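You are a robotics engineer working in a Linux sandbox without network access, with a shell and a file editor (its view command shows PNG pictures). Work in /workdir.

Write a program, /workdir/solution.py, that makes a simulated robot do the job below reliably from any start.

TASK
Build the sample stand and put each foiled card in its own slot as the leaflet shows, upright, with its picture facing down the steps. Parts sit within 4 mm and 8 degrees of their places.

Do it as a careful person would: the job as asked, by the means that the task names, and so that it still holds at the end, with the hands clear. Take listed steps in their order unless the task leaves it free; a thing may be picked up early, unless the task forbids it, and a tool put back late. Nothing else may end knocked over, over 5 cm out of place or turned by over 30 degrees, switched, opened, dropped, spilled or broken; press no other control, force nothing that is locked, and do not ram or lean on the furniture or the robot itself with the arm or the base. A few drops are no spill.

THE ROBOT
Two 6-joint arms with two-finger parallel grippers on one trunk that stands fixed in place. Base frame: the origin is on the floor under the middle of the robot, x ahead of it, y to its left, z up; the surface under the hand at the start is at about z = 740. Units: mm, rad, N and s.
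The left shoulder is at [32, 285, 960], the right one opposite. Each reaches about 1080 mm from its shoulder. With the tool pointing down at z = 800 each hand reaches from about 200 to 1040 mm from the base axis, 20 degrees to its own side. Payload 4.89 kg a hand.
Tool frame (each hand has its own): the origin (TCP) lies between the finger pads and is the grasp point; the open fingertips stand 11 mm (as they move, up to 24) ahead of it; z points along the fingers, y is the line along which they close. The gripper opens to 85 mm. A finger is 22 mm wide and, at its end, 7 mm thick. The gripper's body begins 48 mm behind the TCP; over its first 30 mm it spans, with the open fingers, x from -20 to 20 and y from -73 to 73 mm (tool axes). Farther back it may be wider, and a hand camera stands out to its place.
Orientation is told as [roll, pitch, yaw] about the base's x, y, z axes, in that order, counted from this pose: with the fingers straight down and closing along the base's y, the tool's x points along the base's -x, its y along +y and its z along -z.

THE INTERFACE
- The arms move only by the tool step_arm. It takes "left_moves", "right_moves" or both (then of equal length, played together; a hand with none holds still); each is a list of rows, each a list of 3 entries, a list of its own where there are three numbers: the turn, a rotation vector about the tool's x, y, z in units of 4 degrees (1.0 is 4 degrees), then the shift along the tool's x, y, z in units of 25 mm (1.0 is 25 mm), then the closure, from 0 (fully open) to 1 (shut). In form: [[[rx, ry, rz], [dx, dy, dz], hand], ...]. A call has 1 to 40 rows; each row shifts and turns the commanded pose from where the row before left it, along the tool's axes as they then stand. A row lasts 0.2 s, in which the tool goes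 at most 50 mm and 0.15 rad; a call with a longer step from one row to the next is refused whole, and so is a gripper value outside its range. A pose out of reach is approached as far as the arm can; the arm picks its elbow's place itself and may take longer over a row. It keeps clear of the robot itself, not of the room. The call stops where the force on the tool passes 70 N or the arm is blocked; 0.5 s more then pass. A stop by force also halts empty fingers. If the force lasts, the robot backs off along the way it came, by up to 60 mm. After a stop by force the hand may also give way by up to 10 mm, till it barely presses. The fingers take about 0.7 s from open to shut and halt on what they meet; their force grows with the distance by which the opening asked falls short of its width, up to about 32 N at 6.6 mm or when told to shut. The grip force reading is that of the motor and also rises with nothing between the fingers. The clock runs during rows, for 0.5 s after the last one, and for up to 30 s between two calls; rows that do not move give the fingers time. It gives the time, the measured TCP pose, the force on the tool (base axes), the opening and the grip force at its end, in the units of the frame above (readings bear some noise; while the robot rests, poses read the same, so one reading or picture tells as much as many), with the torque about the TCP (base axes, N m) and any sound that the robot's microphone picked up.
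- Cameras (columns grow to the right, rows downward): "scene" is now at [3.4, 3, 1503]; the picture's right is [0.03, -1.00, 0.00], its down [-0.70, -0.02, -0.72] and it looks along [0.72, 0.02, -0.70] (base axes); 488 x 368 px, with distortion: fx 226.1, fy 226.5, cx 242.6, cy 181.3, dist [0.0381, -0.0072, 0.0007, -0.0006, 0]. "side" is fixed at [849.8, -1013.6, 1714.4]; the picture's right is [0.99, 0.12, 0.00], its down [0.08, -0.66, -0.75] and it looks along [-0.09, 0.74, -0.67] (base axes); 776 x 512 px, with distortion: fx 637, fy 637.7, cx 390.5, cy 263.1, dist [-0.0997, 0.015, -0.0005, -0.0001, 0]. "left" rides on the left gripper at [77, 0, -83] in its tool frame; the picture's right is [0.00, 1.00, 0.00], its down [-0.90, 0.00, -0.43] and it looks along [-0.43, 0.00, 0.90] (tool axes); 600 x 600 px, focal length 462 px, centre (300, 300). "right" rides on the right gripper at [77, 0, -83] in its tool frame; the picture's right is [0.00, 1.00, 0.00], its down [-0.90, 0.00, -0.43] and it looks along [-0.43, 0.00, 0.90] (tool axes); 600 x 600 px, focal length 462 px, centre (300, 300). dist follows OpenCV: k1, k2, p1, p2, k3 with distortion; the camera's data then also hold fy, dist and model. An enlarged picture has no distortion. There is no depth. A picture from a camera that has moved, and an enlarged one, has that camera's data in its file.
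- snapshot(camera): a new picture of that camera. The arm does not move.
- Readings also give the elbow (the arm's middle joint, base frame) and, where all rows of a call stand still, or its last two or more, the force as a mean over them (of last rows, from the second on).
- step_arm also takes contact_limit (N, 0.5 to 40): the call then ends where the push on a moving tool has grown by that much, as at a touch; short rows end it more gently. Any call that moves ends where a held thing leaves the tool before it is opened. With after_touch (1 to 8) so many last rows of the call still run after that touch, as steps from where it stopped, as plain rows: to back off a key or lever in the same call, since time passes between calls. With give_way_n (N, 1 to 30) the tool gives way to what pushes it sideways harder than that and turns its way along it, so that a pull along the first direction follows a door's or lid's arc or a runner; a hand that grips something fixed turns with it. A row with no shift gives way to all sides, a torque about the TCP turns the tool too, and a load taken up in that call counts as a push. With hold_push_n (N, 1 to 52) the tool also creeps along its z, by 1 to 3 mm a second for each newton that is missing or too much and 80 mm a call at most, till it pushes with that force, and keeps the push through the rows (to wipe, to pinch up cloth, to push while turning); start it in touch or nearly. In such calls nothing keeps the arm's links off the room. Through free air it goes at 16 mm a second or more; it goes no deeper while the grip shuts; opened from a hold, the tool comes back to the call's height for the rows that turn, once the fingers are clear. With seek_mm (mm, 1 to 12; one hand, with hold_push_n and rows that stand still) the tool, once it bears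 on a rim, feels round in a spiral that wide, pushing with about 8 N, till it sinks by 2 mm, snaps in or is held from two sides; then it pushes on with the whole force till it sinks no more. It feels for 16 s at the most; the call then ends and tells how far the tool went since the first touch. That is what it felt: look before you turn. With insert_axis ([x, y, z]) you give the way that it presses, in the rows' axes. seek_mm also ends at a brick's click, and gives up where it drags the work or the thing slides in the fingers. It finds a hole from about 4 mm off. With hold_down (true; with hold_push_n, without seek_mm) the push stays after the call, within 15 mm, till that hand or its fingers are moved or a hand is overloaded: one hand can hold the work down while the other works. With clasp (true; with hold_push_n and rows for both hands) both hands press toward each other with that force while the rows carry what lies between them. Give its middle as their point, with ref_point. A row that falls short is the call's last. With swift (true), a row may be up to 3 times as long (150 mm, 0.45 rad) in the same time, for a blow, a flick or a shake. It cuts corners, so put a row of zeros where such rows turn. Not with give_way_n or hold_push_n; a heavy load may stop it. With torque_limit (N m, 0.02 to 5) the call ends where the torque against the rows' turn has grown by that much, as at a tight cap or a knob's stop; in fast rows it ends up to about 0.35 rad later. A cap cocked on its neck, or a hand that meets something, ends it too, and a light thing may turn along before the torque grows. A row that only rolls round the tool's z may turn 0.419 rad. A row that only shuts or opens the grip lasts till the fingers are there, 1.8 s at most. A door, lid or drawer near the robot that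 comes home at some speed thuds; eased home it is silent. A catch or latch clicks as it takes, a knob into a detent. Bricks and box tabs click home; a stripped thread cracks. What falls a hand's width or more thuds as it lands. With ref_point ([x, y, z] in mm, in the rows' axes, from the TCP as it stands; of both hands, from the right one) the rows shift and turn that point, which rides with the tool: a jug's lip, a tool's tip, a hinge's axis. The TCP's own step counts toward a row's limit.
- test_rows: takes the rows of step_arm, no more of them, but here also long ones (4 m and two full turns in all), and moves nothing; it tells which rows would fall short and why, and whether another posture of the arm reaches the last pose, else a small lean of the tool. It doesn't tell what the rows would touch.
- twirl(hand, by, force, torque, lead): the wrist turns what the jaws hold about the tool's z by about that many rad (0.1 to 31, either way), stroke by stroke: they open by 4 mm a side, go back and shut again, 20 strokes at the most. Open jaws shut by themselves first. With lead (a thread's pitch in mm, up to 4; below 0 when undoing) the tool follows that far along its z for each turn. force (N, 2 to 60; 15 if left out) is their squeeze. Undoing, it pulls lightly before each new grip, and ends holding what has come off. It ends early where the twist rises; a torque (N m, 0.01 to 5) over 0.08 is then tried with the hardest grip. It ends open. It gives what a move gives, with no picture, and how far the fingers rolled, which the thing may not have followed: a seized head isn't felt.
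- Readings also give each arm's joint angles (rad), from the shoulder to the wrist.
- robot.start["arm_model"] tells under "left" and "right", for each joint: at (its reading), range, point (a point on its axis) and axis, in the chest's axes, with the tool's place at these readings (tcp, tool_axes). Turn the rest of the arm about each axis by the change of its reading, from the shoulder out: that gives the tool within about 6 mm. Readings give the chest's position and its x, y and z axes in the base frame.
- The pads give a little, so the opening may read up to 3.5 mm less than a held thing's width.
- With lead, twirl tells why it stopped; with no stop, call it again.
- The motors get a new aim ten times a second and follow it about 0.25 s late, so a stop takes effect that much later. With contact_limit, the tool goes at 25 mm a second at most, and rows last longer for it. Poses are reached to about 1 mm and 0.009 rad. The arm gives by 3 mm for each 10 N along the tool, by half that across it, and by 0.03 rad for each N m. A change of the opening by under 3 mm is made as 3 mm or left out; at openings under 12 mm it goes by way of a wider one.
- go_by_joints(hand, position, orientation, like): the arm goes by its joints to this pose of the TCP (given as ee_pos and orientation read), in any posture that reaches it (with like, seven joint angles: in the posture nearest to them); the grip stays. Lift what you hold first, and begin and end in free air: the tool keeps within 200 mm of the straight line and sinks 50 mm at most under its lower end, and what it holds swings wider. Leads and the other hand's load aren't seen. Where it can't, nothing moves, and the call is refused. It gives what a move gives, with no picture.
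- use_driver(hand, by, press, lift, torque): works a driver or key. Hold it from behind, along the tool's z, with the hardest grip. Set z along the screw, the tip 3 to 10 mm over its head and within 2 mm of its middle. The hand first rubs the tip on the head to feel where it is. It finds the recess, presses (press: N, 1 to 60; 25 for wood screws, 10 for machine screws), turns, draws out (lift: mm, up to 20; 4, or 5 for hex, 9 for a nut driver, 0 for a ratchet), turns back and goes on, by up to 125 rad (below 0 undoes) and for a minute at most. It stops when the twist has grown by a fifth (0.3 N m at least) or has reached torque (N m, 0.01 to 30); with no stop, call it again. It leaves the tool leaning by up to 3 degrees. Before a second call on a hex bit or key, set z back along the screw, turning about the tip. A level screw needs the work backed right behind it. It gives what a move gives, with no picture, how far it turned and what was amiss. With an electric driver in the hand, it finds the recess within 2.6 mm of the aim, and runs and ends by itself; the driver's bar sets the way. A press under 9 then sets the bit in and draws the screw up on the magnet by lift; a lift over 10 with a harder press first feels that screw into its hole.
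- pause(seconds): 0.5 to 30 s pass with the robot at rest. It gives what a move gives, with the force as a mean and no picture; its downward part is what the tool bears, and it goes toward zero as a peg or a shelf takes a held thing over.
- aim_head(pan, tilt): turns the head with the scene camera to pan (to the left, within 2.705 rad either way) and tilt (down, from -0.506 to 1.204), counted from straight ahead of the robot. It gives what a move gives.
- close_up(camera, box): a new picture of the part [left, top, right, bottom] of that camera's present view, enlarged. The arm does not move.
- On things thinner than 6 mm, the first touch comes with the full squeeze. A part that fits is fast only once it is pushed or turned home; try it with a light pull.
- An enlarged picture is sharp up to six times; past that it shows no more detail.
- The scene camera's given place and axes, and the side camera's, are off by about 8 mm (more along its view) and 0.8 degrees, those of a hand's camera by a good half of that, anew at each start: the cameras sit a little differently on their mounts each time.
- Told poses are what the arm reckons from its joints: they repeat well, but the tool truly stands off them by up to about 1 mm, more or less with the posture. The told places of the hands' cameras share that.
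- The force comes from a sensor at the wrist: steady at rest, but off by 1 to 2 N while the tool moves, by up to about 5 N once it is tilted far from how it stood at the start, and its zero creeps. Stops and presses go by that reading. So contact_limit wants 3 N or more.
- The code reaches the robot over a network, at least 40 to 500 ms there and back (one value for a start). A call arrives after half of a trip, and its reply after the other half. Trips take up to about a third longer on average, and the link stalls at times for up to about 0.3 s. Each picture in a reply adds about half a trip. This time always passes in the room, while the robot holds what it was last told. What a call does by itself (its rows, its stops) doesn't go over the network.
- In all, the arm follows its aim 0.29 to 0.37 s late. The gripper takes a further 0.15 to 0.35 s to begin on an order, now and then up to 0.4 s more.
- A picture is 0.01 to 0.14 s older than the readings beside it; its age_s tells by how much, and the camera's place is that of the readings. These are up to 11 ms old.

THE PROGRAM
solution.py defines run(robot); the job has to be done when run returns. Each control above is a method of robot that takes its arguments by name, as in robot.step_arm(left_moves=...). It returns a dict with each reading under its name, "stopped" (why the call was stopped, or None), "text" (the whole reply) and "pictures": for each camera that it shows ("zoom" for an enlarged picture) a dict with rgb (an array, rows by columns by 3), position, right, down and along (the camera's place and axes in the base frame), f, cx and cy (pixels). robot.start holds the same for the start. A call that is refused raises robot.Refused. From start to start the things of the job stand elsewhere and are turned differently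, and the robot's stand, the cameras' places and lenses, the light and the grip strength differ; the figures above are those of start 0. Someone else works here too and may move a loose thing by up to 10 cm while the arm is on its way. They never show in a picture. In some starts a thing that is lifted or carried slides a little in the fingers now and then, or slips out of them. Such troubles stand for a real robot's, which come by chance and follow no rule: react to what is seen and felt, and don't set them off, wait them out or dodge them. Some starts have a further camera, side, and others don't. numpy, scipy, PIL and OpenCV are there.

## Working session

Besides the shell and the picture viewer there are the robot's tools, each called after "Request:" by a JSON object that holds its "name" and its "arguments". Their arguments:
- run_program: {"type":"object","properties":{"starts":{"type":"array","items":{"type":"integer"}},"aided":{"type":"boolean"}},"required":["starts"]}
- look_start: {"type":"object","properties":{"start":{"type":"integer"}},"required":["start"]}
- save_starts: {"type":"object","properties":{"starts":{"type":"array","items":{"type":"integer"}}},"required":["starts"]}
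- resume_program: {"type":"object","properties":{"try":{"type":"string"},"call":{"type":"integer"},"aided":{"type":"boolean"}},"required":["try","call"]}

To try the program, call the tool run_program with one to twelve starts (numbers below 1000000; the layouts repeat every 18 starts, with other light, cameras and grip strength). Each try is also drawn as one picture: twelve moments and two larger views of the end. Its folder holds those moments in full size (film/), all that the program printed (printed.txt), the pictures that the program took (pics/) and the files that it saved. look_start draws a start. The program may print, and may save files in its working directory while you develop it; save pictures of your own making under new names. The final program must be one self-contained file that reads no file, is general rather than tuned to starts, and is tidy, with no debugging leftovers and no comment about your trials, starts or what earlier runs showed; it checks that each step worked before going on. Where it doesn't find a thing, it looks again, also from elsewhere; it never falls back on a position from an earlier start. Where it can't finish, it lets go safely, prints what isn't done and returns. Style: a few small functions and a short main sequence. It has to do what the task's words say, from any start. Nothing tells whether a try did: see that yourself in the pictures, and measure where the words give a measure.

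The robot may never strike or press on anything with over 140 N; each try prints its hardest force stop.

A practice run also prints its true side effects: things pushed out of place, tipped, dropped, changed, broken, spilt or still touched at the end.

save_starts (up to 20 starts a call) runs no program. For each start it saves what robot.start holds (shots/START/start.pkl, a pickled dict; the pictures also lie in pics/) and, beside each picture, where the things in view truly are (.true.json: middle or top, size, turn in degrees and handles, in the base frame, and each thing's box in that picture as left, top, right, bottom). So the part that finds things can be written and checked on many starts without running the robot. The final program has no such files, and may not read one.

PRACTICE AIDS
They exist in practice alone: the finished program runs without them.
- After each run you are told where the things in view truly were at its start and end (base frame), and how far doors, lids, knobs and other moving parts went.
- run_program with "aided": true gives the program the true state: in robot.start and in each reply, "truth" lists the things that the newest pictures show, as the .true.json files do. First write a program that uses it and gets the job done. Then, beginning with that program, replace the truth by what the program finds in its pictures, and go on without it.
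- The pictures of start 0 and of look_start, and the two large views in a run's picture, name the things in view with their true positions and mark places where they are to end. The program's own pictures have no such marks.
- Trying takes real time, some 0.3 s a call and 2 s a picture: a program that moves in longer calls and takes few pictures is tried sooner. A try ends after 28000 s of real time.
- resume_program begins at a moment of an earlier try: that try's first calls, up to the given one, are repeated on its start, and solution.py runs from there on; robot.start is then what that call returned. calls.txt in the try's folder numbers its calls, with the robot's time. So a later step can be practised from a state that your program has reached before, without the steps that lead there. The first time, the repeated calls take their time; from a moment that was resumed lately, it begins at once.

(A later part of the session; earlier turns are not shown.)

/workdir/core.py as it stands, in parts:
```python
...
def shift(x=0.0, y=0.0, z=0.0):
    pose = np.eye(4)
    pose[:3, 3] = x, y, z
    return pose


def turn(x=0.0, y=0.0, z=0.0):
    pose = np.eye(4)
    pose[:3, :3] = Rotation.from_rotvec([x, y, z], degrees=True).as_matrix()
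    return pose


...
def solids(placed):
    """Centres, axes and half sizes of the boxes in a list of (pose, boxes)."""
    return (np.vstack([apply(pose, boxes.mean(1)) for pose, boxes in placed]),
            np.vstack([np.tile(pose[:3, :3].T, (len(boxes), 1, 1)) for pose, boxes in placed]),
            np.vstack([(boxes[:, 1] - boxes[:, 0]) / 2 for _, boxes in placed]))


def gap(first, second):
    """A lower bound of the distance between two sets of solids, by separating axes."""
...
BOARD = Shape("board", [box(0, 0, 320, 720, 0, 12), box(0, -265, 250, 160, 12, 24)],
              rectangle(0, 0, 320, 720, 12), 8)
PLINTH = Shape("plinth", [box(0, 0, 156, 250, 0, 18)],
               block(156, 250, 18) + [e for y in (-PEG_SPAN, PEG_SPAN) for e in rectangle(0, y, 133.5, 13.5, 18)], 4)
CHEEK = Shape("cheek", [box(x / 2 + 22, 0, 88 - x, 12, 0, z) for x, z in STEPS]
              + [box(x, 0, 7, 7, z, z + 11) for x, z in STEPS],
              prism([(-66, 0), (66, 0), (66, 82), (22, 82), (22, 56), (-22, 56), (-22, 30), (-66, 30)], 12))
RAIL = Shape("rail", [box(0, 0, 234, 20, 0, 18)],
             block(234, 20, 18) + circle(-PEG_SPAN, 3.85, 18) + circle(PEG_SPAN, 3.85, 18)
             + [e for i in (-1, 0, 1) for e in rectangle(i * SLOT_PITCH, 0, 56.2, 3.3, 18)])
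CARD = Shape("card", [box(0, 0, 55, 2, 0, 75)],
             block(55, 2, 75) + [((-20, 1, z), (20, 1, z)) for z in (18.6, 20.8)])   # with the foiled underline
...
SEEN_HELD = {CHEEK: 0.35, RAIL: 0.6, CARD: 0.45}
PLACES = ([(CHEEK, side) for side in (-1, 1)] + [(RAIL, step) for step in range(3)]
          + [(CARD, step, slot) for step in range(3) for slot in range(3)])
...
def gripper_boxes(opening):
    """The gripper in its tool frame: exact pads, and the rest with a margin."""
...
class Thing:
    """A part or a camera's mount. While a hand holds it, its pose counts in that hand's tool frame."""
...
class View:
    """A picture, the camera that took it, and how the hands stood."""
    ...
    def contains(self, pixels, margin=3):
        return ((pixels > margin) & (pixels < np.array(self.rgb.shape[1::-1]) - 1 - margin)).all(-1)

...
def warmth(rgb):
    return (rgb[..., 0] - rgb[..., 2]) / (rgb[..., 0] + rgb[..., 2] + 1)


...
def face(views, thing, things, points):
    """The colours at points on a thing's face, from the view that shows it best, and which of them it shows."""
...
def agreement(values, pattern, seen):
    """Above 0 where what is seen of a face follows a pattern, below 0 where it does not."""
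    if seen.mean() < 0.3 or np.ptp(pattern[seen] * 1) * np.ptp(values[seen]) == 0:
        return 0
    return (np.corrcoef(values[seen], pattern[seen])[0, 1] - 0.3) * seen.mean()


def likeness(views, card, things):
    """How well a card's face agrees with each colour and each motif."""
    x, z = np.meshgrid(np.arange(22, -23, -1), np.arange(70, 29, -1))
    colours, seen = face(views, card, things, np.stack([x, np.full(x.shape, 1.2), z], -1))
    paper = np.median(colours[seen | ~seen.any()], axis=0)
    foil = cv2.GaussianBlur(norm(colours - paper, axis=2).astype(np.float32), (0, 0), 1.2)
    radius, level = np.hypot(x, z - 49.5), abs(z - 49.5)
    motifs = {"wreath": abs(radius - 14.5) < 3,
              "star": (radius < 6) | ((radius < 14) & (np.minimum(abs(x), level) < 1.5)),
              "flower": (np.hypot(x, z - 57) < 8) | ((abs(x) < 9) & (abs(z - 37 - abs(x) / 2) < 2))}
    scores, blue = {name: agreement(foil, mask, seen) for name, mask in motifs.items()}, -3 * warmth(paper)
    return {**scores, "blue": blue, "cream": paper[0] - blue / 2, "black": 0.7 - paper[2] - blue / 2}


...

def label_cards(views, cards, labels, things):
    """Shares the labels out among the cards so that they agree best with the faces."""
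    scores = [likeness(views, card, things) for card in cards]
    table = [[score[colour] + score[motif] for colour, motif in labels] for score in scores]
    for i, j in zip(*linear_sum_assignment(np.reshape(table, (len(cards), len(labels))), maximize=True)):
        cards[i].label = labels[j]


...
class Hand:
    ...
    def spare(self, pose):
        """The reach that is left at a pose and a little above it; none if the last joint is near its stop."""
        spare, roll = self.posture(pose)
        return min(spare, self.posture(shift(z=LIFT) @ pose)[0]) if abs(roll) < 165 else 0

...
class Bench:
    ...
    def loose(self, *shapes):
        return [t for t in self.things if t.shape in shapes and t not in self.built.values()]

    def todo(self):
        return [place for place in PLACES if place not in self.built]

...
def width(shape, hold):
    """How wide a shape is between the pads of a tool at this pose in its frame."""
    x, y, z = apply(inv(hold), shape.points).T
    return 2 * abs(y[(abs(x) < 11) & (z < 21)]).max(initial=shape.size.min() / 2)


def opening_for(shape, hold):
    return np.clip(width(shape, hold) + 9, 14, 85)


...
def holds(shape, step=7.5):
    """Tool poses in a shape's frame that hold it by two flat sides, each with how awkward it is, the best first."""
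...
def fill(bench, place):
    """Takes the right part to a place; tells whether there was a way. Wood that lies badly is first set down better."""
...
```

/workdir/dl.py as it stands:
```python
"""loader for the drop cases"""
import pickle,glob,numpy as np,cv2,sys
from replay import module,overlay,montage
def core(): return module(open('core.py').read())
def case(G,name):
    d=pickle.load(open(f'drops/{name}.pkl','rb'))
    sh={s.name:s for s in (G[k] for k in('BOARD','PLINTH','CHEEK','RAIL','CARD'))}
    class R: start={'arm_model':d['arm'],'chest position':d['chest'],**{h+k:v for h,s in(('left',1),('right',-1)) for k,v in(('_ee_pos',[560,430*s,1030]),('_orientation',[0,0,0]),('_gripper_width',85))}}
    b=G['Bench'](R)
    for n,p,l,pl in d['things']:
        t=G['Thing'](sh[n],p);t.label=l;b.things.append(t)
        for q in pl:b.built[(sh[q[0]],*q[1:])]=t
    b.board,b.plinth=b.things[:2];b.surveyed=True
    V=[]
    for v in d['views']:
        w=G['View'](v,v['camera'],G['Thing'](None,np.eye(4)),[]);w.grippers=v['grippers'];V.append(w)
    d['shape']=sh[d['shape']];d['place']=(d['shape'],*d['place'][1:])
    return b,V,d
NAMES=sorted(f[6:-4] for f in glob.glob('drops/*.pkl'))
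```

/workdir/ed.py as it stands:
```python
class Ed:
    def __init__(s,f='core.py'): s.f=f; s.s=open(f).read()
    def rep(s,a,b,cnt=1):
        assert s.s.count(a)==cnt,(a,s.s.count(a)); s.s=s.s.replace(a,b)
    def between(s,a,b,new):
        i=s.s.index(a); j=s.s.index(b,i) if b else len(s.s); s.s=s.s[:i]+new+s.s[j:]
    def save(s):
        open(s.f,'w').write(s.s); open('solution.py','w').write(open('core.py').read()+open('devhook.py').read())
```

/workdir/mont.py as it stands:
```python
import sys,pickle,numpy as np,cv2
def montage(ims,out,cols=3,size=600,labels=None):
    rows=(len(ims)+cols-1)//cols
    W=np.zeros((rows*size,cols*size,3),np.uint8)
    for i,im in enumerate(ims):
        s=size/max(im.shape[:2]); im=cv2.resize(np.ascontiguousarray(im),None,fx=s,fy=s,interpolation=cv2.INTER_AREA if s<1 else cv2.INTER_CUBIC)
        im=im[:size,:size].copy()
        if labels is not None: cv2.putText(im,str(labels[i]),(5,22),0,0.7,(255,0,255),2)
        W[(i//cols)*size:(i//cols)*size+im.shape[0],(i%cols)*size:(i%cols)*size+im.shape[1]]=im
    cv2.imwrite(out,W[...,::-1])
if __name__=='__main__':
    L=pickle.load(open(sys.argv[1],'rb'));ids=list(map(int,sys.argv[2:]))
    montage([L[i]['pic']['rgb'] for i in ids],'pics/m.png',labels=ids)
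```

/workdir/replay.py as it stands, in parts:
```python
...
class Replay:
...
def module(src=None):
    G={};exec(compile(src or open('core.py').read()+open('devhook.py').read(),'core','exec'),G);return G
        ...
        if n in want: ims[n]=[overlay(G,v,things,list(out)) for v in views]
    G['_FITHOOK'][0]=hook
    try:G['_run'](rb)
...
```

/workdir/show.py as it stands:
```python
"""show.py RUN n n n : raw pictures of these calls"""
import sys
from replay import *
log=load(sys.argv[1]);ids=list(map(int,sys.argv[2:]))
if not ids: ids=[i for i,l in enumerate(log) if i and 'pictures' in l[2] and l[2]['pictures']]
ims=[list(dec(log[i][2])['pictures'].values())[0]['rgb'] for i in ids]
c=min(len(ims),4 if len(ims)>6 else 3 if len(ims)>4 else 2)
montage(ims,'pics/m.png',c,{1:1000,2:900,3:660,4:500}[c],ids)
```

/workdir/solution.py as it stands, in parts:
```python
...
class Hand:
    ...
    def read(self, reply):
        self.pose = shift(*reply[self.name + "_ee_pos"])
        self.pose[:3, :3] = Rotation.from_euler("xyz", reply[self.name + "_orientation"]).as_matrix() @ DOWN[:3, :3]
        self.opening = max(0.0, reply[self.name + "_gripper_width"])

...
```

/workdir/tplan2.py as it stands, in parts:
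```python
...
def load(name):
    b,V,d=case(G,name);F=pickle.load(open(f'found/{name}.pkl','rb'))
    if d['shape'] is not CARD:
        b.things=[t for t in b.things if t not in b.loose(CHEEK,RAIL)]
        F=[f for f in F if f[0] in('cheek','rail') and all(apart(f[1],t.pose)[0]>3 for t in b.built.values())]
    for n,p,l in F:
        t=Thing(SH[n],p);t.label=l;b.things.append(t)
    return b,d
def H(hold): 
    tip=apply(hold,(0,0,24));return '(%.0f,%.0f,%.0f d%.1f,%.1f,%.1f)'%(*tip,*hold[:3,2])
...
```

```bash
cd /workdir && cat > tdbg.py <<'E'
from tplan2 import *
b,d=load('019_1')
fill(b,b.todo()[0])
part=b.loose(CHEEK)[0]
for c,hold in holds(CHEEK):
    tool=part.pose@hold
    if tool[2,2]<-.8 and hold[0,1]>-0.5:
        g=solids([(tool,gripper_boxes(opening_for(CHEEK,hold)))])
        print(round(c),H(hold),round(width(CHEEK,hold)),[round(h.spare(tool)) for h in b.hands],[(t.shape.name,round(gap(g,solids([(t.pose,t.shape.boxes)])),1)) for t in b.things if t is not part and gap(g,solids([(t.pose,t.shape.boxes)]))<3])
for t in b.loose(RAIL): print((inv(b.board.pose)@t.pose)[:3,[0,3]].T)
E
python3 tdbg.py | head -50
```

```text
100 (-17,-8,28 d0.0,-1.0,-0.0) 56 [96, -41] [('rail', np.float64(-10.0))]
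100 (-17,-8,28 d-0.0,-1.0,-0.0) 56 [0, -41] [('rail', np.float64(-10.0))]
102 (-16,-6,28 d0.1,-1.0,-0.0) 56 [129, -14] [('rail', np.float64(-10.3))]
102 (-18,-6,28 d-0.1,-1.0,-0.0) 56 [0, -69] [('rail', np.float64(-9.4))]
105 (-18,-6,28 d-0.1,-1.0,-0.0) 56 [61, -69] [('rail', np.float64(-9.4))]
105 (-16,-6,28 d0.1,-1.0,-0.0) 56 [0, -14] [('rail', np.float64(-10.3))]
105 (-16,-5,28 d0.3,-1.0,-0.0) 56 [161, 10] [('rail', np.float64(-10.5))]
108 (-15,-3,28 d0.4,-0.9,-0.0) 56 [191, 31] [('rail', np.float64(-10.7))]
110 (-16,-5,28 d0.3,-1.0,-0.0) 56 [0, 10] [('rail', np.float64(-10.5))]
110 (-15,-2,28 d0.5,-0.9,-0.0) 56 [216, 47] [('rail', np.float64(-10.9))]
115 (-15,-3,28 d0.4,-0.9,-0.0) 56 [0, 31] [('rail', np.float64(-10.7))]
120 (-15,-2,28 d0.5,-0.9,-0.0) 56 [0, 47] [('rail', np.float64(-10.9))]
122 (44,-5,66 d-0.0,-0.9,-0.4) 44 [-12, -23] [('board', np.float64(1.6))]
123 (44,1,66 d-0.0,-0.9,-0.4) 44 [-13, -22] []
125 (44,1,67 d-0.0,-1.0,-0.3) 44 [0, -36] []
[[  1.    -0.     0.  ]
 [ -0.22 264.45  12.67]]
[[  1.    -0.     0.  ]
 [ -0.32 153.93  12.71]]
[[  0.98  -0.18   0.  ]
 [-75.28 209.27  12.61]]
```

Request:
{"name": "resume_program", "arguments": {"try": "014_start2019", "call": 212}}

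```text
start 2019: the program ran to its end; ended at 579 s after 76 calls; force stops 0; side effects: none; picture: runs/021_start2019/film.png
truly, at the start (base frame, mm): stepped cheek middle [720.0, 305.0, 798.0], turned -90.0 degrees; stepped cheek middle [886.0, 305.0, 798.0], turned -90.0 degrees; card rail middle [803.0, 240.0, 761.0], turned 0.0 degrees; flower sample middle [753.0, -333.0, 789.0], turned -90.0 degrees; star sample middle [853.0, -247.0, 789.0], turned -90.0 degrees; wreath sample middle [703.0, -247.0, 789.0], turned -90.0 degrees; card rail middle [803.0, 185.0, 761.0], turned 0.0 degrees; star sample middle [803.0, -333.0, 789.0], turned -90.0 degrees; wreath sample middle [903.0, -247.0, 789.0], turned -90.0 degrees; flower sample middle [703.0, -333.0, 789.0], turned -90.0 degrees; card rail middle [657.0, 28.0, 761.0], turned -78.0 degrees; wreath sample middle [803.0, -247.0, 789.0], turned -90.0 degrees; flower sample middle [753.0, -247.0, 789.0], turned -90.0 degrees; star sample middle [853.0, -333.0, 789.0], turned -90.0 degrees; stand plinth middle [813.0, -45.0, 761.0], turned -90.0 degrees
truly, at the end (base frame, mm): stepped cheek middle [813.0, -150.0, 806.0], turned -90.0 degrees; stepped cheek middle [813.0, 60.0, 806.0], turned -90.0 degrees; card rail middle [814.0, -45.0, 825.0], turned -90.0 degrees; flower sample middle [769.0, 19.0, 833.0], turned -90.0 degrees; star sample middle [769.0, -44.0, 833.0], turned -90.0 degrees; wreath sample middle [769.0, -109.0, 833.0], turned -91.0 degrees; card rail middle [857.0, -45.0, 851.0], turned 90.0 degrees; star sample middle [816.0, 19.0, 859.0], turned 90.0 degrees; wreath sample middle [814.0, -45.0, 859.0], turned -90.0 degrees; flower sample middle [703.0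, -333.0, 789.0], turned -90.0 degrees; card rail middle [769.0, -45.0, 799.0], turned -90.0 degrees; wreath sample middle [803.0, -247.0, 789.0], turned -90.0 degrees; flower sample middle [753.0, -247.0, 789.0], turned -90.0 degrees; star sample middle [853.0, -333.0, 789.0], turned -90.0 degrees; folded blue t-shirt middle [824.0, 475.0, 771.0], turned -89.0 degrees; folded blue t-shirt middle [823.0, 467.0, 750.0], turned -91.0 degrees
s -0.09 | -0.57 -0.52
   #71 STOP stopped in row 13 (right hand): touch
   #71 feel went [-0.1 -0.3 -8.8] left 1.25 F [0.2, 0.3, 0.9] T [-0.04, 0.01, 0.01] miss -0.39 | -0.41 -0.48
   #72 grip 14 -> 14.1  0.0 N  F [0.3, 0.2, 0.2]
   #75 fit(2 views) card 0.93 d=-0.09 -0.16 -0.09 0.24 -0.07 0.01 | rail 0.88 d=-0.13 -0.02 0.07 -0.04 0.03 -0.08 | cam 0.00 d=0.01 -0.02 -0.07 0.03 0.03 -0.00
   SEATED cream wreath card of step 2 True 0.93 0.54 mm 0.43 deg [814.07 -45.76 860.62]



                                                                                                                                                                                                                                                                                                                                                                                                                                                                                                                                                                                                                                                                                                                                                                                                                                                                                                                                                                                                                                                                                                                                                                                                                                                                                                                                                                                                                                                                                                                                   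                                                                                                                                                                                                                                                                                                                                                                                                                                                                                                                                             
cpu 20.8 calls 77
```

```bash
cd /workdir && cut -c1-230 runs/021*/printed.txt | head -75; python3 show.py 021
```

```text
RESUMED 212 416.4 416.4
   #4 fit(2 views) plinth 0.93 d=-0.00 -0.07 -0.40 0.00 0.06 -0.10 | 0.93 0.95 0.93 0.98 0.97 1.00 0.98 1.00 0.98
   SEATED rail of step 2 True 0.97 0.51 mm 0.37 deg [813.33 -44.82 825.46]
   SEATED rail of step 3 True 1.00 0.73 mm 0.16 deg [856.96 -45.09 851.65]
   SEATED cream flower card of step 1 True 0.98 0.99 mm 1.15 deg [769.6   19.81 834.83]
   SEATED blue star card of step 1 True 1.00 0.64 mm 0.44 deg [768.75 -43.6  834.51]
   SEATED black wreath card of step 1 True 0.98 1.02 mm 1.87 deg [ 767.27 -108.04  834.6 ]
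   #19 fit(10 views) card 0.82 d=-0.09 0.22 0.27 -0.09 0.07 0.04 | card 0.82 d=-0.24 -0.04 0.83 -0.59 -0.00 -0.14 | card 0.85 d=-0.55 0.16 0.33 1.21 0.28 -0.01 | card 0.84 d=-0.02 0.61 0.25 0.20 -0.09 -0.37 | card 0.89 d=0.22 0.31
   #19 search(10 views) card 0.88 d=0.75 -0.37 0.44 -1.07 -1.41 -4.14
   #19 search(10 views) card 0.90 d=0.73 -0.87 -0.03 -1.33 -0.46 0.10
AGAIN card ('blue', 'flower') [ 702.57 -333.18  790.09] normal [-1. -0.  0.] up [ 0. -0.  1.]
AGAIN card ('cream', 'star') [ 853.52 -333.44  789.65] normal [-1.    0.   -0.01] up [-0.01 -0.    1.  ]
AGAIN card ('cream', 'wreath') [ 903.73 -247.33  789.77] normal [-1.   -0.01 -0.  ] up [-0.  0.  1.]
AGAIN card ('black', 'flower') [ 752.62 -247.1   790.01] normal [-1.    0.    0.01] up [ 0.01 -0.    1.  ]
AGAIN card ('blue', 'wreath') [ 802.67 -246.96  789.83] normal [-1.    0.    0.01] up [ 0.01 -0.    1.  ]
AGAIN card ('black', 'star') [ 808.25 -218.87  791.86] normal [-1.    0.01 -0.  ] up [0.01 1.   0.  ]
AGAIN lacking [] built 8
PLAN card ('black', 'star') [ 807.8  -256.37  791.85] right tool z [ 0.    0.13 -0.99] x [-0.01 -0.99 -0.13] tips [-18.   0.  68.] dir [0.99 0.   0.13] spare 138
   #21 fit(1 views) card 0.95 d=0.06 -0.04 -0.39 -0.31 -0.06 0.41
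   #23 feel went [  0.1   8.2 -60.2] left 0.82 F [0.1, -0.5, 0.3] T [0.06, 0.0, -0.02] 
   #24 grip 0 -> 2.3  35.5 N  F [0.0, -0.8, -0.2]
HANDOVER from tips [-19.   0.  68.] dir [0.99 0.   0.13] to left tips [-0.  0. 29.] dir [-0.13  0.   -0.99]
   #30 search(3 views) card* 0.73 d=0.91 -0.00 0.58 0.00 -0.26 -0.00
   #32 feel went [  0.5 -48.5 -36.9] left 1.09 F [-1.2, 0.5, 0.0] T [0.02, -0.06, 0.17] 
   #33 grip 0 -> 2.3  35.5 N  F [-4.0, 0.7, 0.6]
   #34 grip 14 -> 14.1  0.0 N  F [-0.6, -2.1, -0.1]
   #39 fit(2 views) rail 0.93 d=-0.32 0.48 -0.05 -0.01 0.10 -0.25 | cam 0.00 d=0.00 0.01 -0.01 -0.02 0.00 0.01
   #39 search(2 views) card* 0.79 d=-0.16 -0.00 0.47 -0.00 -0.24 0.00
   #39 fit(2 views) card* 0.77 d=-0.04 -0.03 0.06 -0.01 -0.02 0.01 | rail 0.94 d=0.03 -0.09 0.04 0.01 -0.02 0.04 | cam 0.00 d=0.00 -0.01 -0.04 0.00 -0.00 0.01
   #41 feel went [  0.1   0.4 -14.3] left 0.60 F [0.6, -0.3, 0.1] T [0.05, 0.1, 0.0] 
   #43 fit(3 views) rail 0.89 d=0.19 -0.38 0.13 -0.01 -0.03 0.05 | cam 0.00 d=-0.00 -0.00 -0.05 0.01 -0.00 0.01
   #43 fit(3 views) card* 0.68 d=-0.08 0.09 0.22 0.04 -0.18 -0.04 | rail 0.93 d=0.13 -0.30 0.15 -0.05 -0.09 0.17 | cam 0.00 d=-0.01 -0.01 -0.09 0.02 -0.01 0.00
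   #44 feel went [-0.1  0.  -2. ] left 0.10 F [-0.1, -0.9, -0.2] T [0.13, 0.01, 0.0] miss 0.07 | -0.14 0.05
   #45 feel went [ 0.  -0.2 -2.2] left 0.28 F [0.3, -0.4, -0.2] T [0.08, 0.07, 0.0] miss -0.13 | -0.14 0.05
   #46 feel went [-0.1  0.  -1.9] left 0.14 F [0.2, -0.7, -0.1] T [0.09, 0.05, 0.01] miss -0.13 | -0.04 0.15
   #47 feel went [ 0.1 -0.1 -4.8] left 0.21 F [0.5, 0.4, -0.6] T [-0.06, 0.09, 0.02] miss -0.23 | -0.14 0.05
   #48 STOP stopped in row 12 (left hand): touch
   #48 feel went [-0.3  0.1 -8.4] left 1.48 F [-0.1, -0.4, 1.0] T [0.1, 0.01, 0.02] miss -0.13 | 0.16 0.35
   #49 grip 14 -> 14.1  0.0 N  F [-0.2, -0.5, 0.4]
   #52 fit(2 views) card 0.73 d=-0.04 0.57 -0.22 0.36 -0.05 0.05 | rail 0.97 d=-0.01 -0.02 -0.03 -0.02 -0.03 -0.01 | cam 0.00 d=-0.02 -0.01 -0.09 0.02 -0.01 -0.00
   SEATED black star card of step 2 True 0.73 0.74 mm 0.40 deg [812.98  19.17 860.44]
PLAN card ('cream', 'wreath') [ 903.76 -247.43  752.27] right tool z [ 0. -0. -1.] x [ 0.01 -1.    0.  ] tips [ 0.  0. 19.] dir [ 0.  0. -1.] spare 57
   #55 fit(1 views) card 0.92 d=0.09 0.73 0.10 0.17 -0.01 0.10
   #57 feel went [ -0.2   0.3 -63.3] left 0.99 F [0.6, -0.3, 0.0] T [0.04, 0.07, 0.0] 
   #58 grip 0 -> 2.3  36.0 N  F [0.6, -0.2, 0.1]
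   #62 fit(2 views) rail 0.95 d=-0.81 -0.05 0.13 -0.01 0.00 0.02 | cam 0.00 d=0.01 -0.01 -0.07 0.02 0.03 0.00
   #62 search(2 views) card* 0.61 d=-0.17 -0.00 0.91 0.00 0.05 0.00
   #62 fit(2 views) card* 0.64 d=-0.06 -0.04 0.12 0.08 -0.05 0.06 | rail 0.95 d=-0.03 -0.01 0.15 -0.01 0.01 -0.01 | cam 0.00 d=0.00 -0.00 -0.06 0.01 0.00 -0.00
   #64 feel went [  0.    1.2 -12.8] left 1.04 F [0.4, -0.1, 0.3] T [0.01, 0.05, 0.0] 
   #66 fit(3 views) rail 0.89 d=0.09 0.19 0.02 0.01 -0.04 0.04 | cam 0.00 d=0.01 -0.01 -0.08 0.03 0.03 0.00
   #66 fit(3 views) card* 0.76 d=0.08 0.06 -0.09 0.14 0.00 0.06 | rail 0.90 d=0.02 0.01 0.02 0.02 -0.02 0.03 | cam 0.00 d=-0.01 0.00 -0.07 0.00 0.00 -0.00
   #67 feel went [-0.1 -1.3 -3.3] left 0.44 F [0.6, 0.0, 0.0] T [-0.02, 0.08, 0.0] miss -0.43 | 0.29 0.24
   #68 feel went [ 0.   1.2 -0.6] left 0.45 F [0.3, -0.1, 0.0] T [0.02, 0.03, 0.0] miss 0.48 | -0.12 -0.18
   #69 feel went [ 0.1 -0.2 -3.3] left 0.37 F [0.4, 0.0, -0.1] T [-0.01, 0.06, 0.0] miss -0.17 | -0.27 -0.22
   #70 feel went [ 0.3  0.  -4.5] left 0.30 F [0.5, -0.1, 0.0] T [0.01, 0.09, 0.0] miss -0.09 | -0.57 -0.52
   #71 STOP stopped in row 13 (right hand): touch
   #71 feel went [-0.1 -0.3 -8.8] left 1.25 F [0.2, 0.3, 0.9] T [-0.04, 0.01, 0.01] miss -0.39 | -0.41 -0.48
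   #72 grip 14 -> 14.1  0.0 N  F [0.3, 0.2, 0.2]
   #75 fit(2 views) card 0.93 d=-0.09 -0.16 -0.09 0.24 -0.07 0.01 | rail 0.88 d=-0.13 -0.02 0.07 -0.04 0.03 -0.08 | cam 0.00 d=0.01 -0.02 -0.07 0.03 0.03 -0.00
   SEATED cream wreath card of step 2 True 0.93 0.54 mm 0.43 deg [814.07 -45.76 860.62]



                                                                                                                                                                                                                                      
cpu 20.8 calls 77
```

View /workdir/pics/m.png

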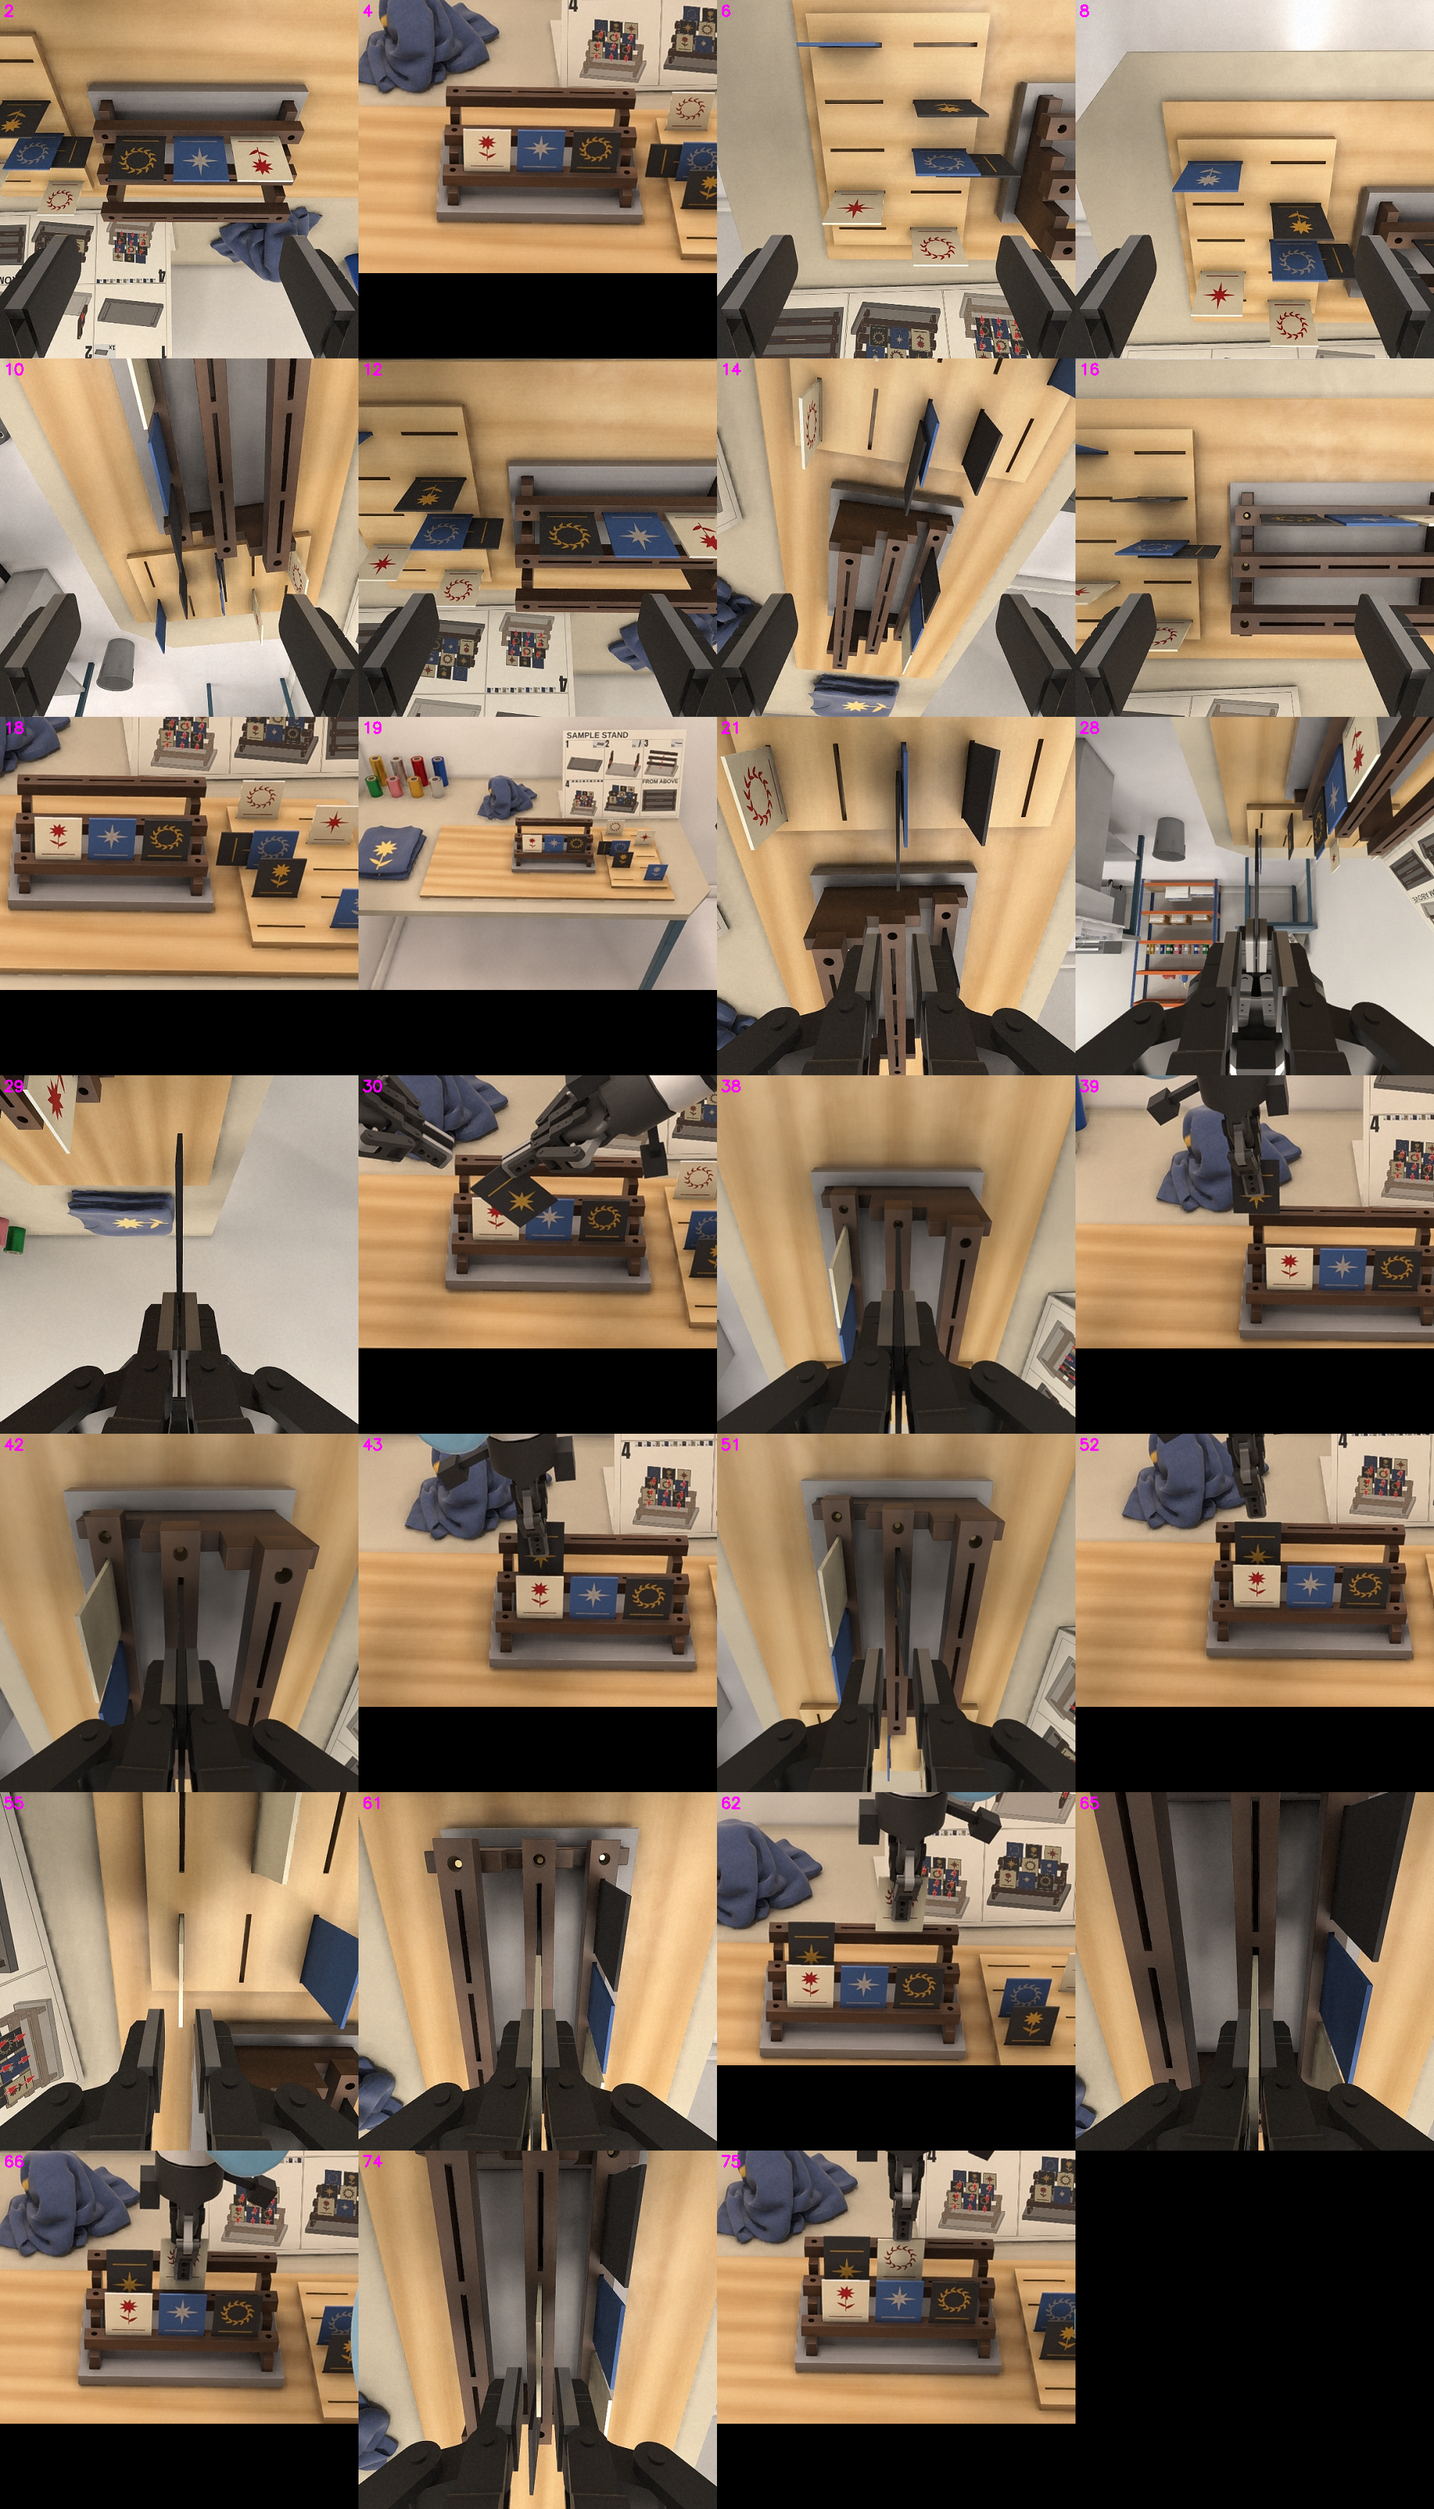

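```bash
cd /workdir && cat > mkfaces.py <<'E'
"""collects the post-release and inspect views of recorded runs"""
import io,contextlib,os
from replay import *
os.makedirs('faces',exist_ok=True)
for run in sys.argv[1:]:
    G=module(open(glob.glob(f'runs/{run}*/solution.py')[0]).read());rb=Replay(load(run));G['_cur'][0]=rb
    last=[];out=[]
    G['_FITHOOK'][0]=lambda views,things,*a: last.__setitem__(slice(None),[views,things])
    old=G['seated']
    def seated(bench,place,part,share):
        if part.shape.name!='cheek':
            views,things=last
            if not out or out[-1]['n']!=len(rb.log):
                out.append(dict(n=len(rb.log),views=[dict(png=cv2.imencode('.png',v.rgb.astype(np.uint8))[1],f=v.focal,cx=v.centre[0]+.5,cy=v.centre[1]+.5,camera=v.camera,grippers=v.grippers) for v in views],things=[(t.shape.name,t.pose,t.label) for t in things],parts=[]))
            out[-1]['parts'].append(things.index(part))
        return old(bench,place,part,share)
    G['seated']=seated
    with contextlib.redirect_stdout(io.StringIO()):
        try:G['_run'](rb)
        except End:pass
    pickle.dump(out,open(f'faces/{run}.pkl','wb'));print(run,len(out),flush=True)
E
(timeout 570 python3 mkfaces.py 012_start2017 012_start2018 012_start2019 012_start2020 021_start2019 > /tmp/a.txt 2>&1 &  timeout 570 python3 mkfaces.py 012_start2021 012_start2023 012_start2024 012_start2025 > /tmp/b.txt 2>&1; wait); cat /tmp/a.txt /tmp/b.txt
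```

```text
012_start2017 13
012_start2018 13
012_start2019 13
012_start2020 13
Traceback (most recent call last):
  File "/workdir/mkfaces.py", line 19, in <module>
    try:G['_run'](rb)
        ~~~~~~~~~^^^^
  File "core", line 1314, in run
  File "core", line 1301, in build
  File "core", line 1301, in <genexpr>
  File "core", line 1274, in fill
  File "core", line 1455, in seat_part
_End
012_start2021 13
012_start2023 13
012_start2024 13
```

```bash
cd /workdir && sed -i 's/        except End:pass/        except BaseException as x: pass/' mkfaces.py && python3 mkfaces.py 021_start2019 && cat > e5.py <<'E'
from ed import Ed
e=Ed()
e.between('def likeness(views, card, things):','def label_cards(','''def foil_on(views, card, things, low, high):
    """For a band of a card's face: its points, the paper's colour, how unlike that each point is, and which are seen."""
    x, z = np.meshgrid(np.arange(22, -23, -1), np.arange(high, low - 1, -1))
    colours, seen = face(views, card, things, np.stack([x, np.full(x.shape, 1.2), z], -1))
    paper = np.median(colours[seen | ~seen.any()], axis=0)
    return x, z, paper, cv2.GaussianBlur(norm(colours - paper, axis=2).astype(np.float32), (0, 0), 1.2), seen


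def likeness(views, card, things):
    """How well a card's face agrees with each colour and each motif."""
    x, z, paper, foil, seen = foil_on(views, card, things, 30, 70)
    radius, rise = np.hypot(x, z - 49.5), abs(z - 49.5)
    motifs = {"wreath": abs(radius - 14.5) < 3,
              "star": (radius < 6) | ((radius < 14) & (np.minimum(abs(x), rise) < 1.5)),
              "flower": (np.hypot(x, z - 57) < 8) | ((abs(x) < 9) & (abs(z - 37 - abs(x) / 2) < 2))}
    scores, blue = {name: agreement(foil, mask, seen) for name, mask in motifs.items()}, -3 * warmth(paper)
    return {**scores, "blue": blue, "cream": paper[0] - blue / 2, "black": 0.7 - paper[2] - blue / 2}


def marks(views, part, things):
    """How well the views bear out a card's motif and underline, or a rail's slots, on the side where they should be."""
    if part.shape is CARD:
        _, z, _, foil, seen = foil_on(views, part, things, 10, 29)
        return likeness(views, part, things)[part.label[1]] + agreement(foil, abs(z - 19.7) < 2, seen)
    x, y = np.meshgrid(np.arange(-90, 91, 2), np.arange(-7, 8))
    colours, seen = face(views, part, things, np.stack([x, y, np.full(x.shape, 18.2)], -1))
    return agreement(-colours.sum(2), abs(y) < 2, seen)


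def turn_to_marks(views, part, things):
    """Of the poses with the same outline, gives a card or a rail the one that its marks speak for."""
    options = []
    for flip in FLIPS[part.shape]:
        twin = Thing(part.shape, part.pose @ shift(*part.shape.middle) @ flip @ shift(*-part.shape.middle))
        twin.label = part.label
        options.append((marks(views, twin, things) + 0.03 * twin.pose[2, 2] - 0.02 * twin.pose[0, 2], twin.pose))
    part.pose = max(options, key=lambda option: option[0])[1]


''')
e.rep('''PLACES = ([(CHEEK, side)''','''FLIPS = {CARD: [turn(), turn(z=180), turn(y=180), turn(x=180)], RAIL: [turn(x=a) for a in (0, 90, 180, 270)]}
PLACES = ([(CHEEK, side)''')
e.save()
E
python3 e5.py; cat > tface.py <<'E'
from dl import *
G=core();globals().update({k:v for k,v in G.items() if not k.startswith('__')})
SH={s.name:s for s in (BOARD,PLINTH,CHEEK,RAIL,CARD)}
R={}
for f in sorted(glob.glob('faces/*.pkl')):
    for d in pickle.load(open(f,'rb')):
        V=[]
        for v in d['views']:
            w=View({**v,'rgb':cv2.imdecode(v['png'],1)},v['camera'],Thing(None,np.eye(4)),[]);w.grippers=v['grippers'];V.append(w)
        T=[]
        for n,p,l in d['things']: t=Thing(SH[n],p);t.label=l;T.append(t)
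        for i in d['parts']:
            part=T[i];sc=[]
            for flip in FLIPS[part.shape]:
                tw=Thing(part.shape,part.pose@shift(*part.shape.middle)@flip@shift(*-part.shape.middle));tw.label=part.label
                sc.append(marks(V,tw,T))
            if part.shape is CARD:
                L=likeness(V,part,T);lab=max(('star','flower','wreath'),key=L.get),max(('blue','cream','black'),key=L.get)
                ex=(round(L[part.label[1]],2),round(max(L[m] for m in('star','flower','wreath') if m!=part.label[1]),2),'' if lab[::-1]==part.label else 'WRONG%s'%(lab,))
            else: ex=''
            R.setdefault((part.shape.name,len(d['parts'])>1),[]).append((sc[0]-max(sc[1:]),f[6:-4],d['n'],part.label,np.round(sc,2),ex))
for k,v in R.items():
    print(k,len(v),'median margin %.2f'%np.median([x[0] for x in v]))
    for x in sorted(v,key=lambda x:x[0])[:6]: print('   %.2f'%x[0],*x[1:])
    print('   wrong labels',[x[1:] for x in v if x[-1] and x[-1][-1]])
E
python3 tface.py
```

```text
021_start2019 3
('rail', False) 21 median margin 0.46
   0.38 012_start2023 178 None [0.38 0.   0.   0.  ] 
   0.40 012_start2023 134 None [0.4 0.  0.  0. ] 
   0.43 012_start2021 118 None [0.43 0.   0.   0.  ] 
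   0.44 012_start2019 138 None [0.44 0.   0.   0.  ] 
   0.44 012_start2024 155 None [0.44 0.   0.   0.  ] 
   0.44 012_start2018 117 None [0.44 0.   0.   0.  ] 
   wrong labels []
('card', False) 65 median margin 0.56
   -0.63 021_start2019 53 ('black', 'star') [-0.75 -0.15 -0.23 -0.12] (np.float64(-0.25), np.float64(-0.16), "WRONG('flower', 'black')")
   0.01 012_start2023 333 ('blue', 'wreath') [ 0.01  0.   -0.48  0.  ] (np.float64(0.27), np.float64(-0.47), '')
   0.07 012_start2023 289 ('cream', 'wreath') [ 0.07  0.   -0.57  0.  ] (np.float64(0.13), np.float64(-0.46), '')
   0.11 012_start2023 355 ('black', 'flower') [ 0.11  0.   -0.15  0.  ] (np.float64(0.52), np.float64(0.08), '')
   0.12 012_start2017 284 ('blue', 'flower') [ 0.12  0.   -0.33  0.  ] (np.float64(0.32), np.float64(0.09), '')
   0.13 012_start2019 270 ('blue', 'flower') [-0.07 -0.2  -0.21 -0.3 ] (np.float64(0.32), np.float64(0.21), '')
   wrong labels [('021_start2019', 53, ('black', 'star'), array([-0.75, -0.15, -0.23, -0.12]), (np.float64(-0.25), np.float64(-0.16), "WRONG('flower', 'black')"))]
('card', True) 66 median margin 0.57
   -0.24 012_start2017 366 ('cream', 'flower') [-0.24  0.   -0.13  0.  ] (np.float64(0.51), np.float64(0.11), '')
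   -0.07 012_start2024 370 ('blue', 'star') [-0.07  0.   -0.69  0.  ] (np.float64(0.26), np.float64(-0.09), '')
   -0.06 012_start2023 381 ('cream', 'wreath') [-0.06  0.   -0.57  0.  ] (np.float64(0.36), np.float64(-0.35), '')
   -0.04 012_start2017 366 ('cream', 'wreath') [-0.04  0.   -0.6   0.  ] (np.float64(0.3), np.float64(-0.38), '')
   0.07 012_start2024 370 ('cream', 'flower') [ 0.07  0.   -0.11  0.  ] (np.float64(0.51), np.float64(0.11), '')
   0.14 012_start2021 344 ('cream', 'wreath') [ 0.14  0.   -0.58  0.  ] (np.float64(0.4), np.float64(-0.34), '')
   wrong labels []
('rail', True) 2 median margin 0.24
   -0.10 021_start2019 5 None [-0.1  0.   0.   0. ] 
   0.57 021_start2019 5 None [0.57 0.   0.   0.  ] 
   wrong labels []
```

```bash
cd /workdir && cat > tface2.py <<'E'
from dl import *
G=core();globals().update({k:v for k,v in G.items() if not k.startswith('__')})
SH={s.name:s for s in (BOARD,PLINTH,CHEEK,RAIL,CARD)}
ims=[];labs=[]
for f,n,lab in [('012_start2017',366,('cream','flower')),('012_start2024',370,('blue','star')),('012_start2023',381,('cream','wreath')),('012_start2023',333,('blue','wreath')),('012_start2023',289,('cream','wreath')),('012_start2019',270,('blue','flower')),('021_start2019',53,('black','star')),('012_start2023',355,('black','flower'))]:
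    for d in pickle.load(open(f'faces/{f}.pkl','rb')):
        if d['n']!=n: continue
        V=[]
        for v in d['views']:
            w=View({**v,'rgb':cv2.imdecode(v['png'],1)},v['camera'],Thing(None,np.eye(4)),[]);w.grippers=v['grippers'];V.append(w)
        T=[]
        for nm,p,l in d['things']: t=Thing(SH[nm],p);t.label=l;T.append(t)
        part=[t for t in T if t.label==lab][0]
        x,z=np.meshgrid(np.arange(27,-28,-1),np.arange(75,-1,-1))
        for v in V:
            c,seen=face([v],part,T,np.stack([x,np.full(x.shape,1.2),z],-1))
            im=np.clip(c*170,0,255).astype(np.uint8);im[~seen]=im[~seen]//2+np.array([0,100,0],np.uint8)
            ims.append(cv2.resize(im,None,fx=3,fy=3,interpolation=cv2.INTER_NEAREST))
cv2.imwrite('pics/m.png',np.vstack([np.hstack(ims[:8]),np.hstack(ims[8:])])[...,::-1])
E
python3 tface2.py
```

```text
(no output)
```

View /workdir/pics/m.png

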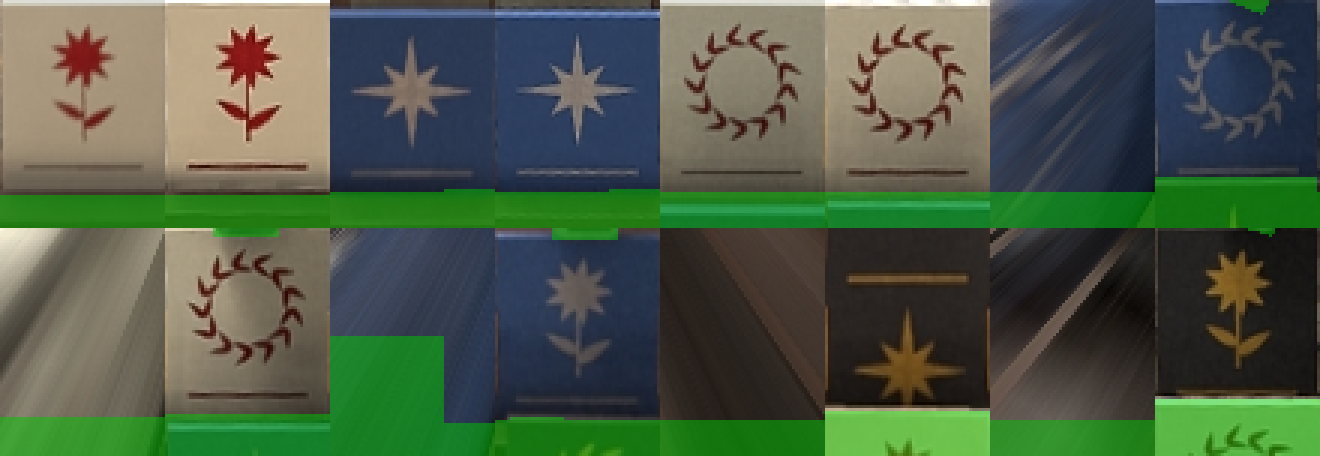

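```bash
cd /workdir && cat > e6.py <<'E'
from ed import Ed
e=Ed()
e.rep('''        seen &= view.contains(pixels)
        size = cv2.contourArea(pixels[[0, 0, -1, -1], [0, -1, -1, 0]].astype(np.float32))
''','''        size = cv2.contourArea(pixels[[0, 0, -1, -1], [0, -1, -1, 0]].astype(np.float32))
        seen &= view.contains(pixels) & (size > 0.3 * seen.size)
''')
e.rep("foil_on(views, part, things, 10, 29)","foil_on(views, part, things, 15, 25)")
e.save()
E
python3 e6.py; python3 tface.py
```

```text
('rail', False) 21 median margin 0.46
   0.38 012_start2023 178 None [0.38 0.   0.   0.  ] 
   0.40 012_start2023 134 None [0.4 0.  0.  0. ] 
   0.43 012_start2021 118 None [0.43 0.   0.   0.  ] 
   0.44 012_start2019 138 None [0.44 0.   0.   0.  ] 
   0.44 012_start2024 155 None [0.44 0.   0.   0.  ] 
   0.44 012_start2018 117 None [0.44 0.   0.   0.  ] 
   wrong labels []
('card', False) 65 median margin 0.69
   -0.96 021_start2019 53 ('black', 'star') [-0.96  0.   -0.49  0.  ] (np.float64(-0.25), np.float64(-0.16), "WRONG('flower', 'black')")
   -0.08 012_start2021 230 ('black', 'star') [-0.08  0.   -0.64  0.  ] (np.float64(0.41), np.float64(-0.01), '')
   0.03 012_start2019 270 ('blue', 'flower') [ 0.03  0.   -0.34  0.  ] (np.float64(0.32), np.float64(0.21), '')
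   0.09 012_start2023 267 ('black', 'star') [ 0.09  0.   -0.64  0.  ] (np.float64(0.48), np.float64(0.08), '')
   0.13 012_start2023 289 ('cream', 'wreath') [ 0.13  0.   -0.51  0.  ] (np.float64(0.13), np.float64(-0.46), '')
   0.16 012_start2017 184 ('blue', 'star') [ 0.16  0.   -0.68  0.  ] (np.float64(0.34), np.float64(-0.04), '')
   wrong labels [('021_start2019', 53, ('black', 'star'), array([-0.96,  0.  , -0.49,  0.  ]), (np.float64(-0.25), np.float64(-0.16), "WRONG('flower', 'black')"))]
('card', True) 66 median margin 0.76
   -0.14 012_start2018 342 ('cream', 'flower') [-0.14  0.   -0.19  0.  ] (np.float64(0.51), np.float64(0.11), '')
   -0.13 012_start2017 366 ('cream', 'flower') [-0.13  0.   -0.24  0.  ] (np.float64(0.51), np.float64(0.11), '')
   0.00 012_start2024 370 ('blue', 'star') [ 0.    0.   -0.71  0.  ] (np.float64(0.26), np.float64(-0.09), '')
   0.08 012_start2023 381 ('cream', 'wreath') [ 0.08  0.   -0.59  0.  ] (np.float64(0.36), np.float64(-0.35), '')
   0.12 012_start2017 366 ('cream', 'wreath') [ 0.12  0.   -0.62  0.  ] (np.float64(0.3), np.float64(-0.38), '')
   0.18 012_start2020 368 ('cream', 'wreath') [ 0.18  0.   -0.59  0.  ] (np.float64(0.36), np.float64(-0.35), '')
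   wrong labels []
('rail', True) 2 median margin 0.24
   -0.10 021_start2019 5 None [-0.1  0.   0.   0. ] 
   0.57 021_start2019 5 None [0.57 0.   0.   0.  ] 
   wrong labels []
```

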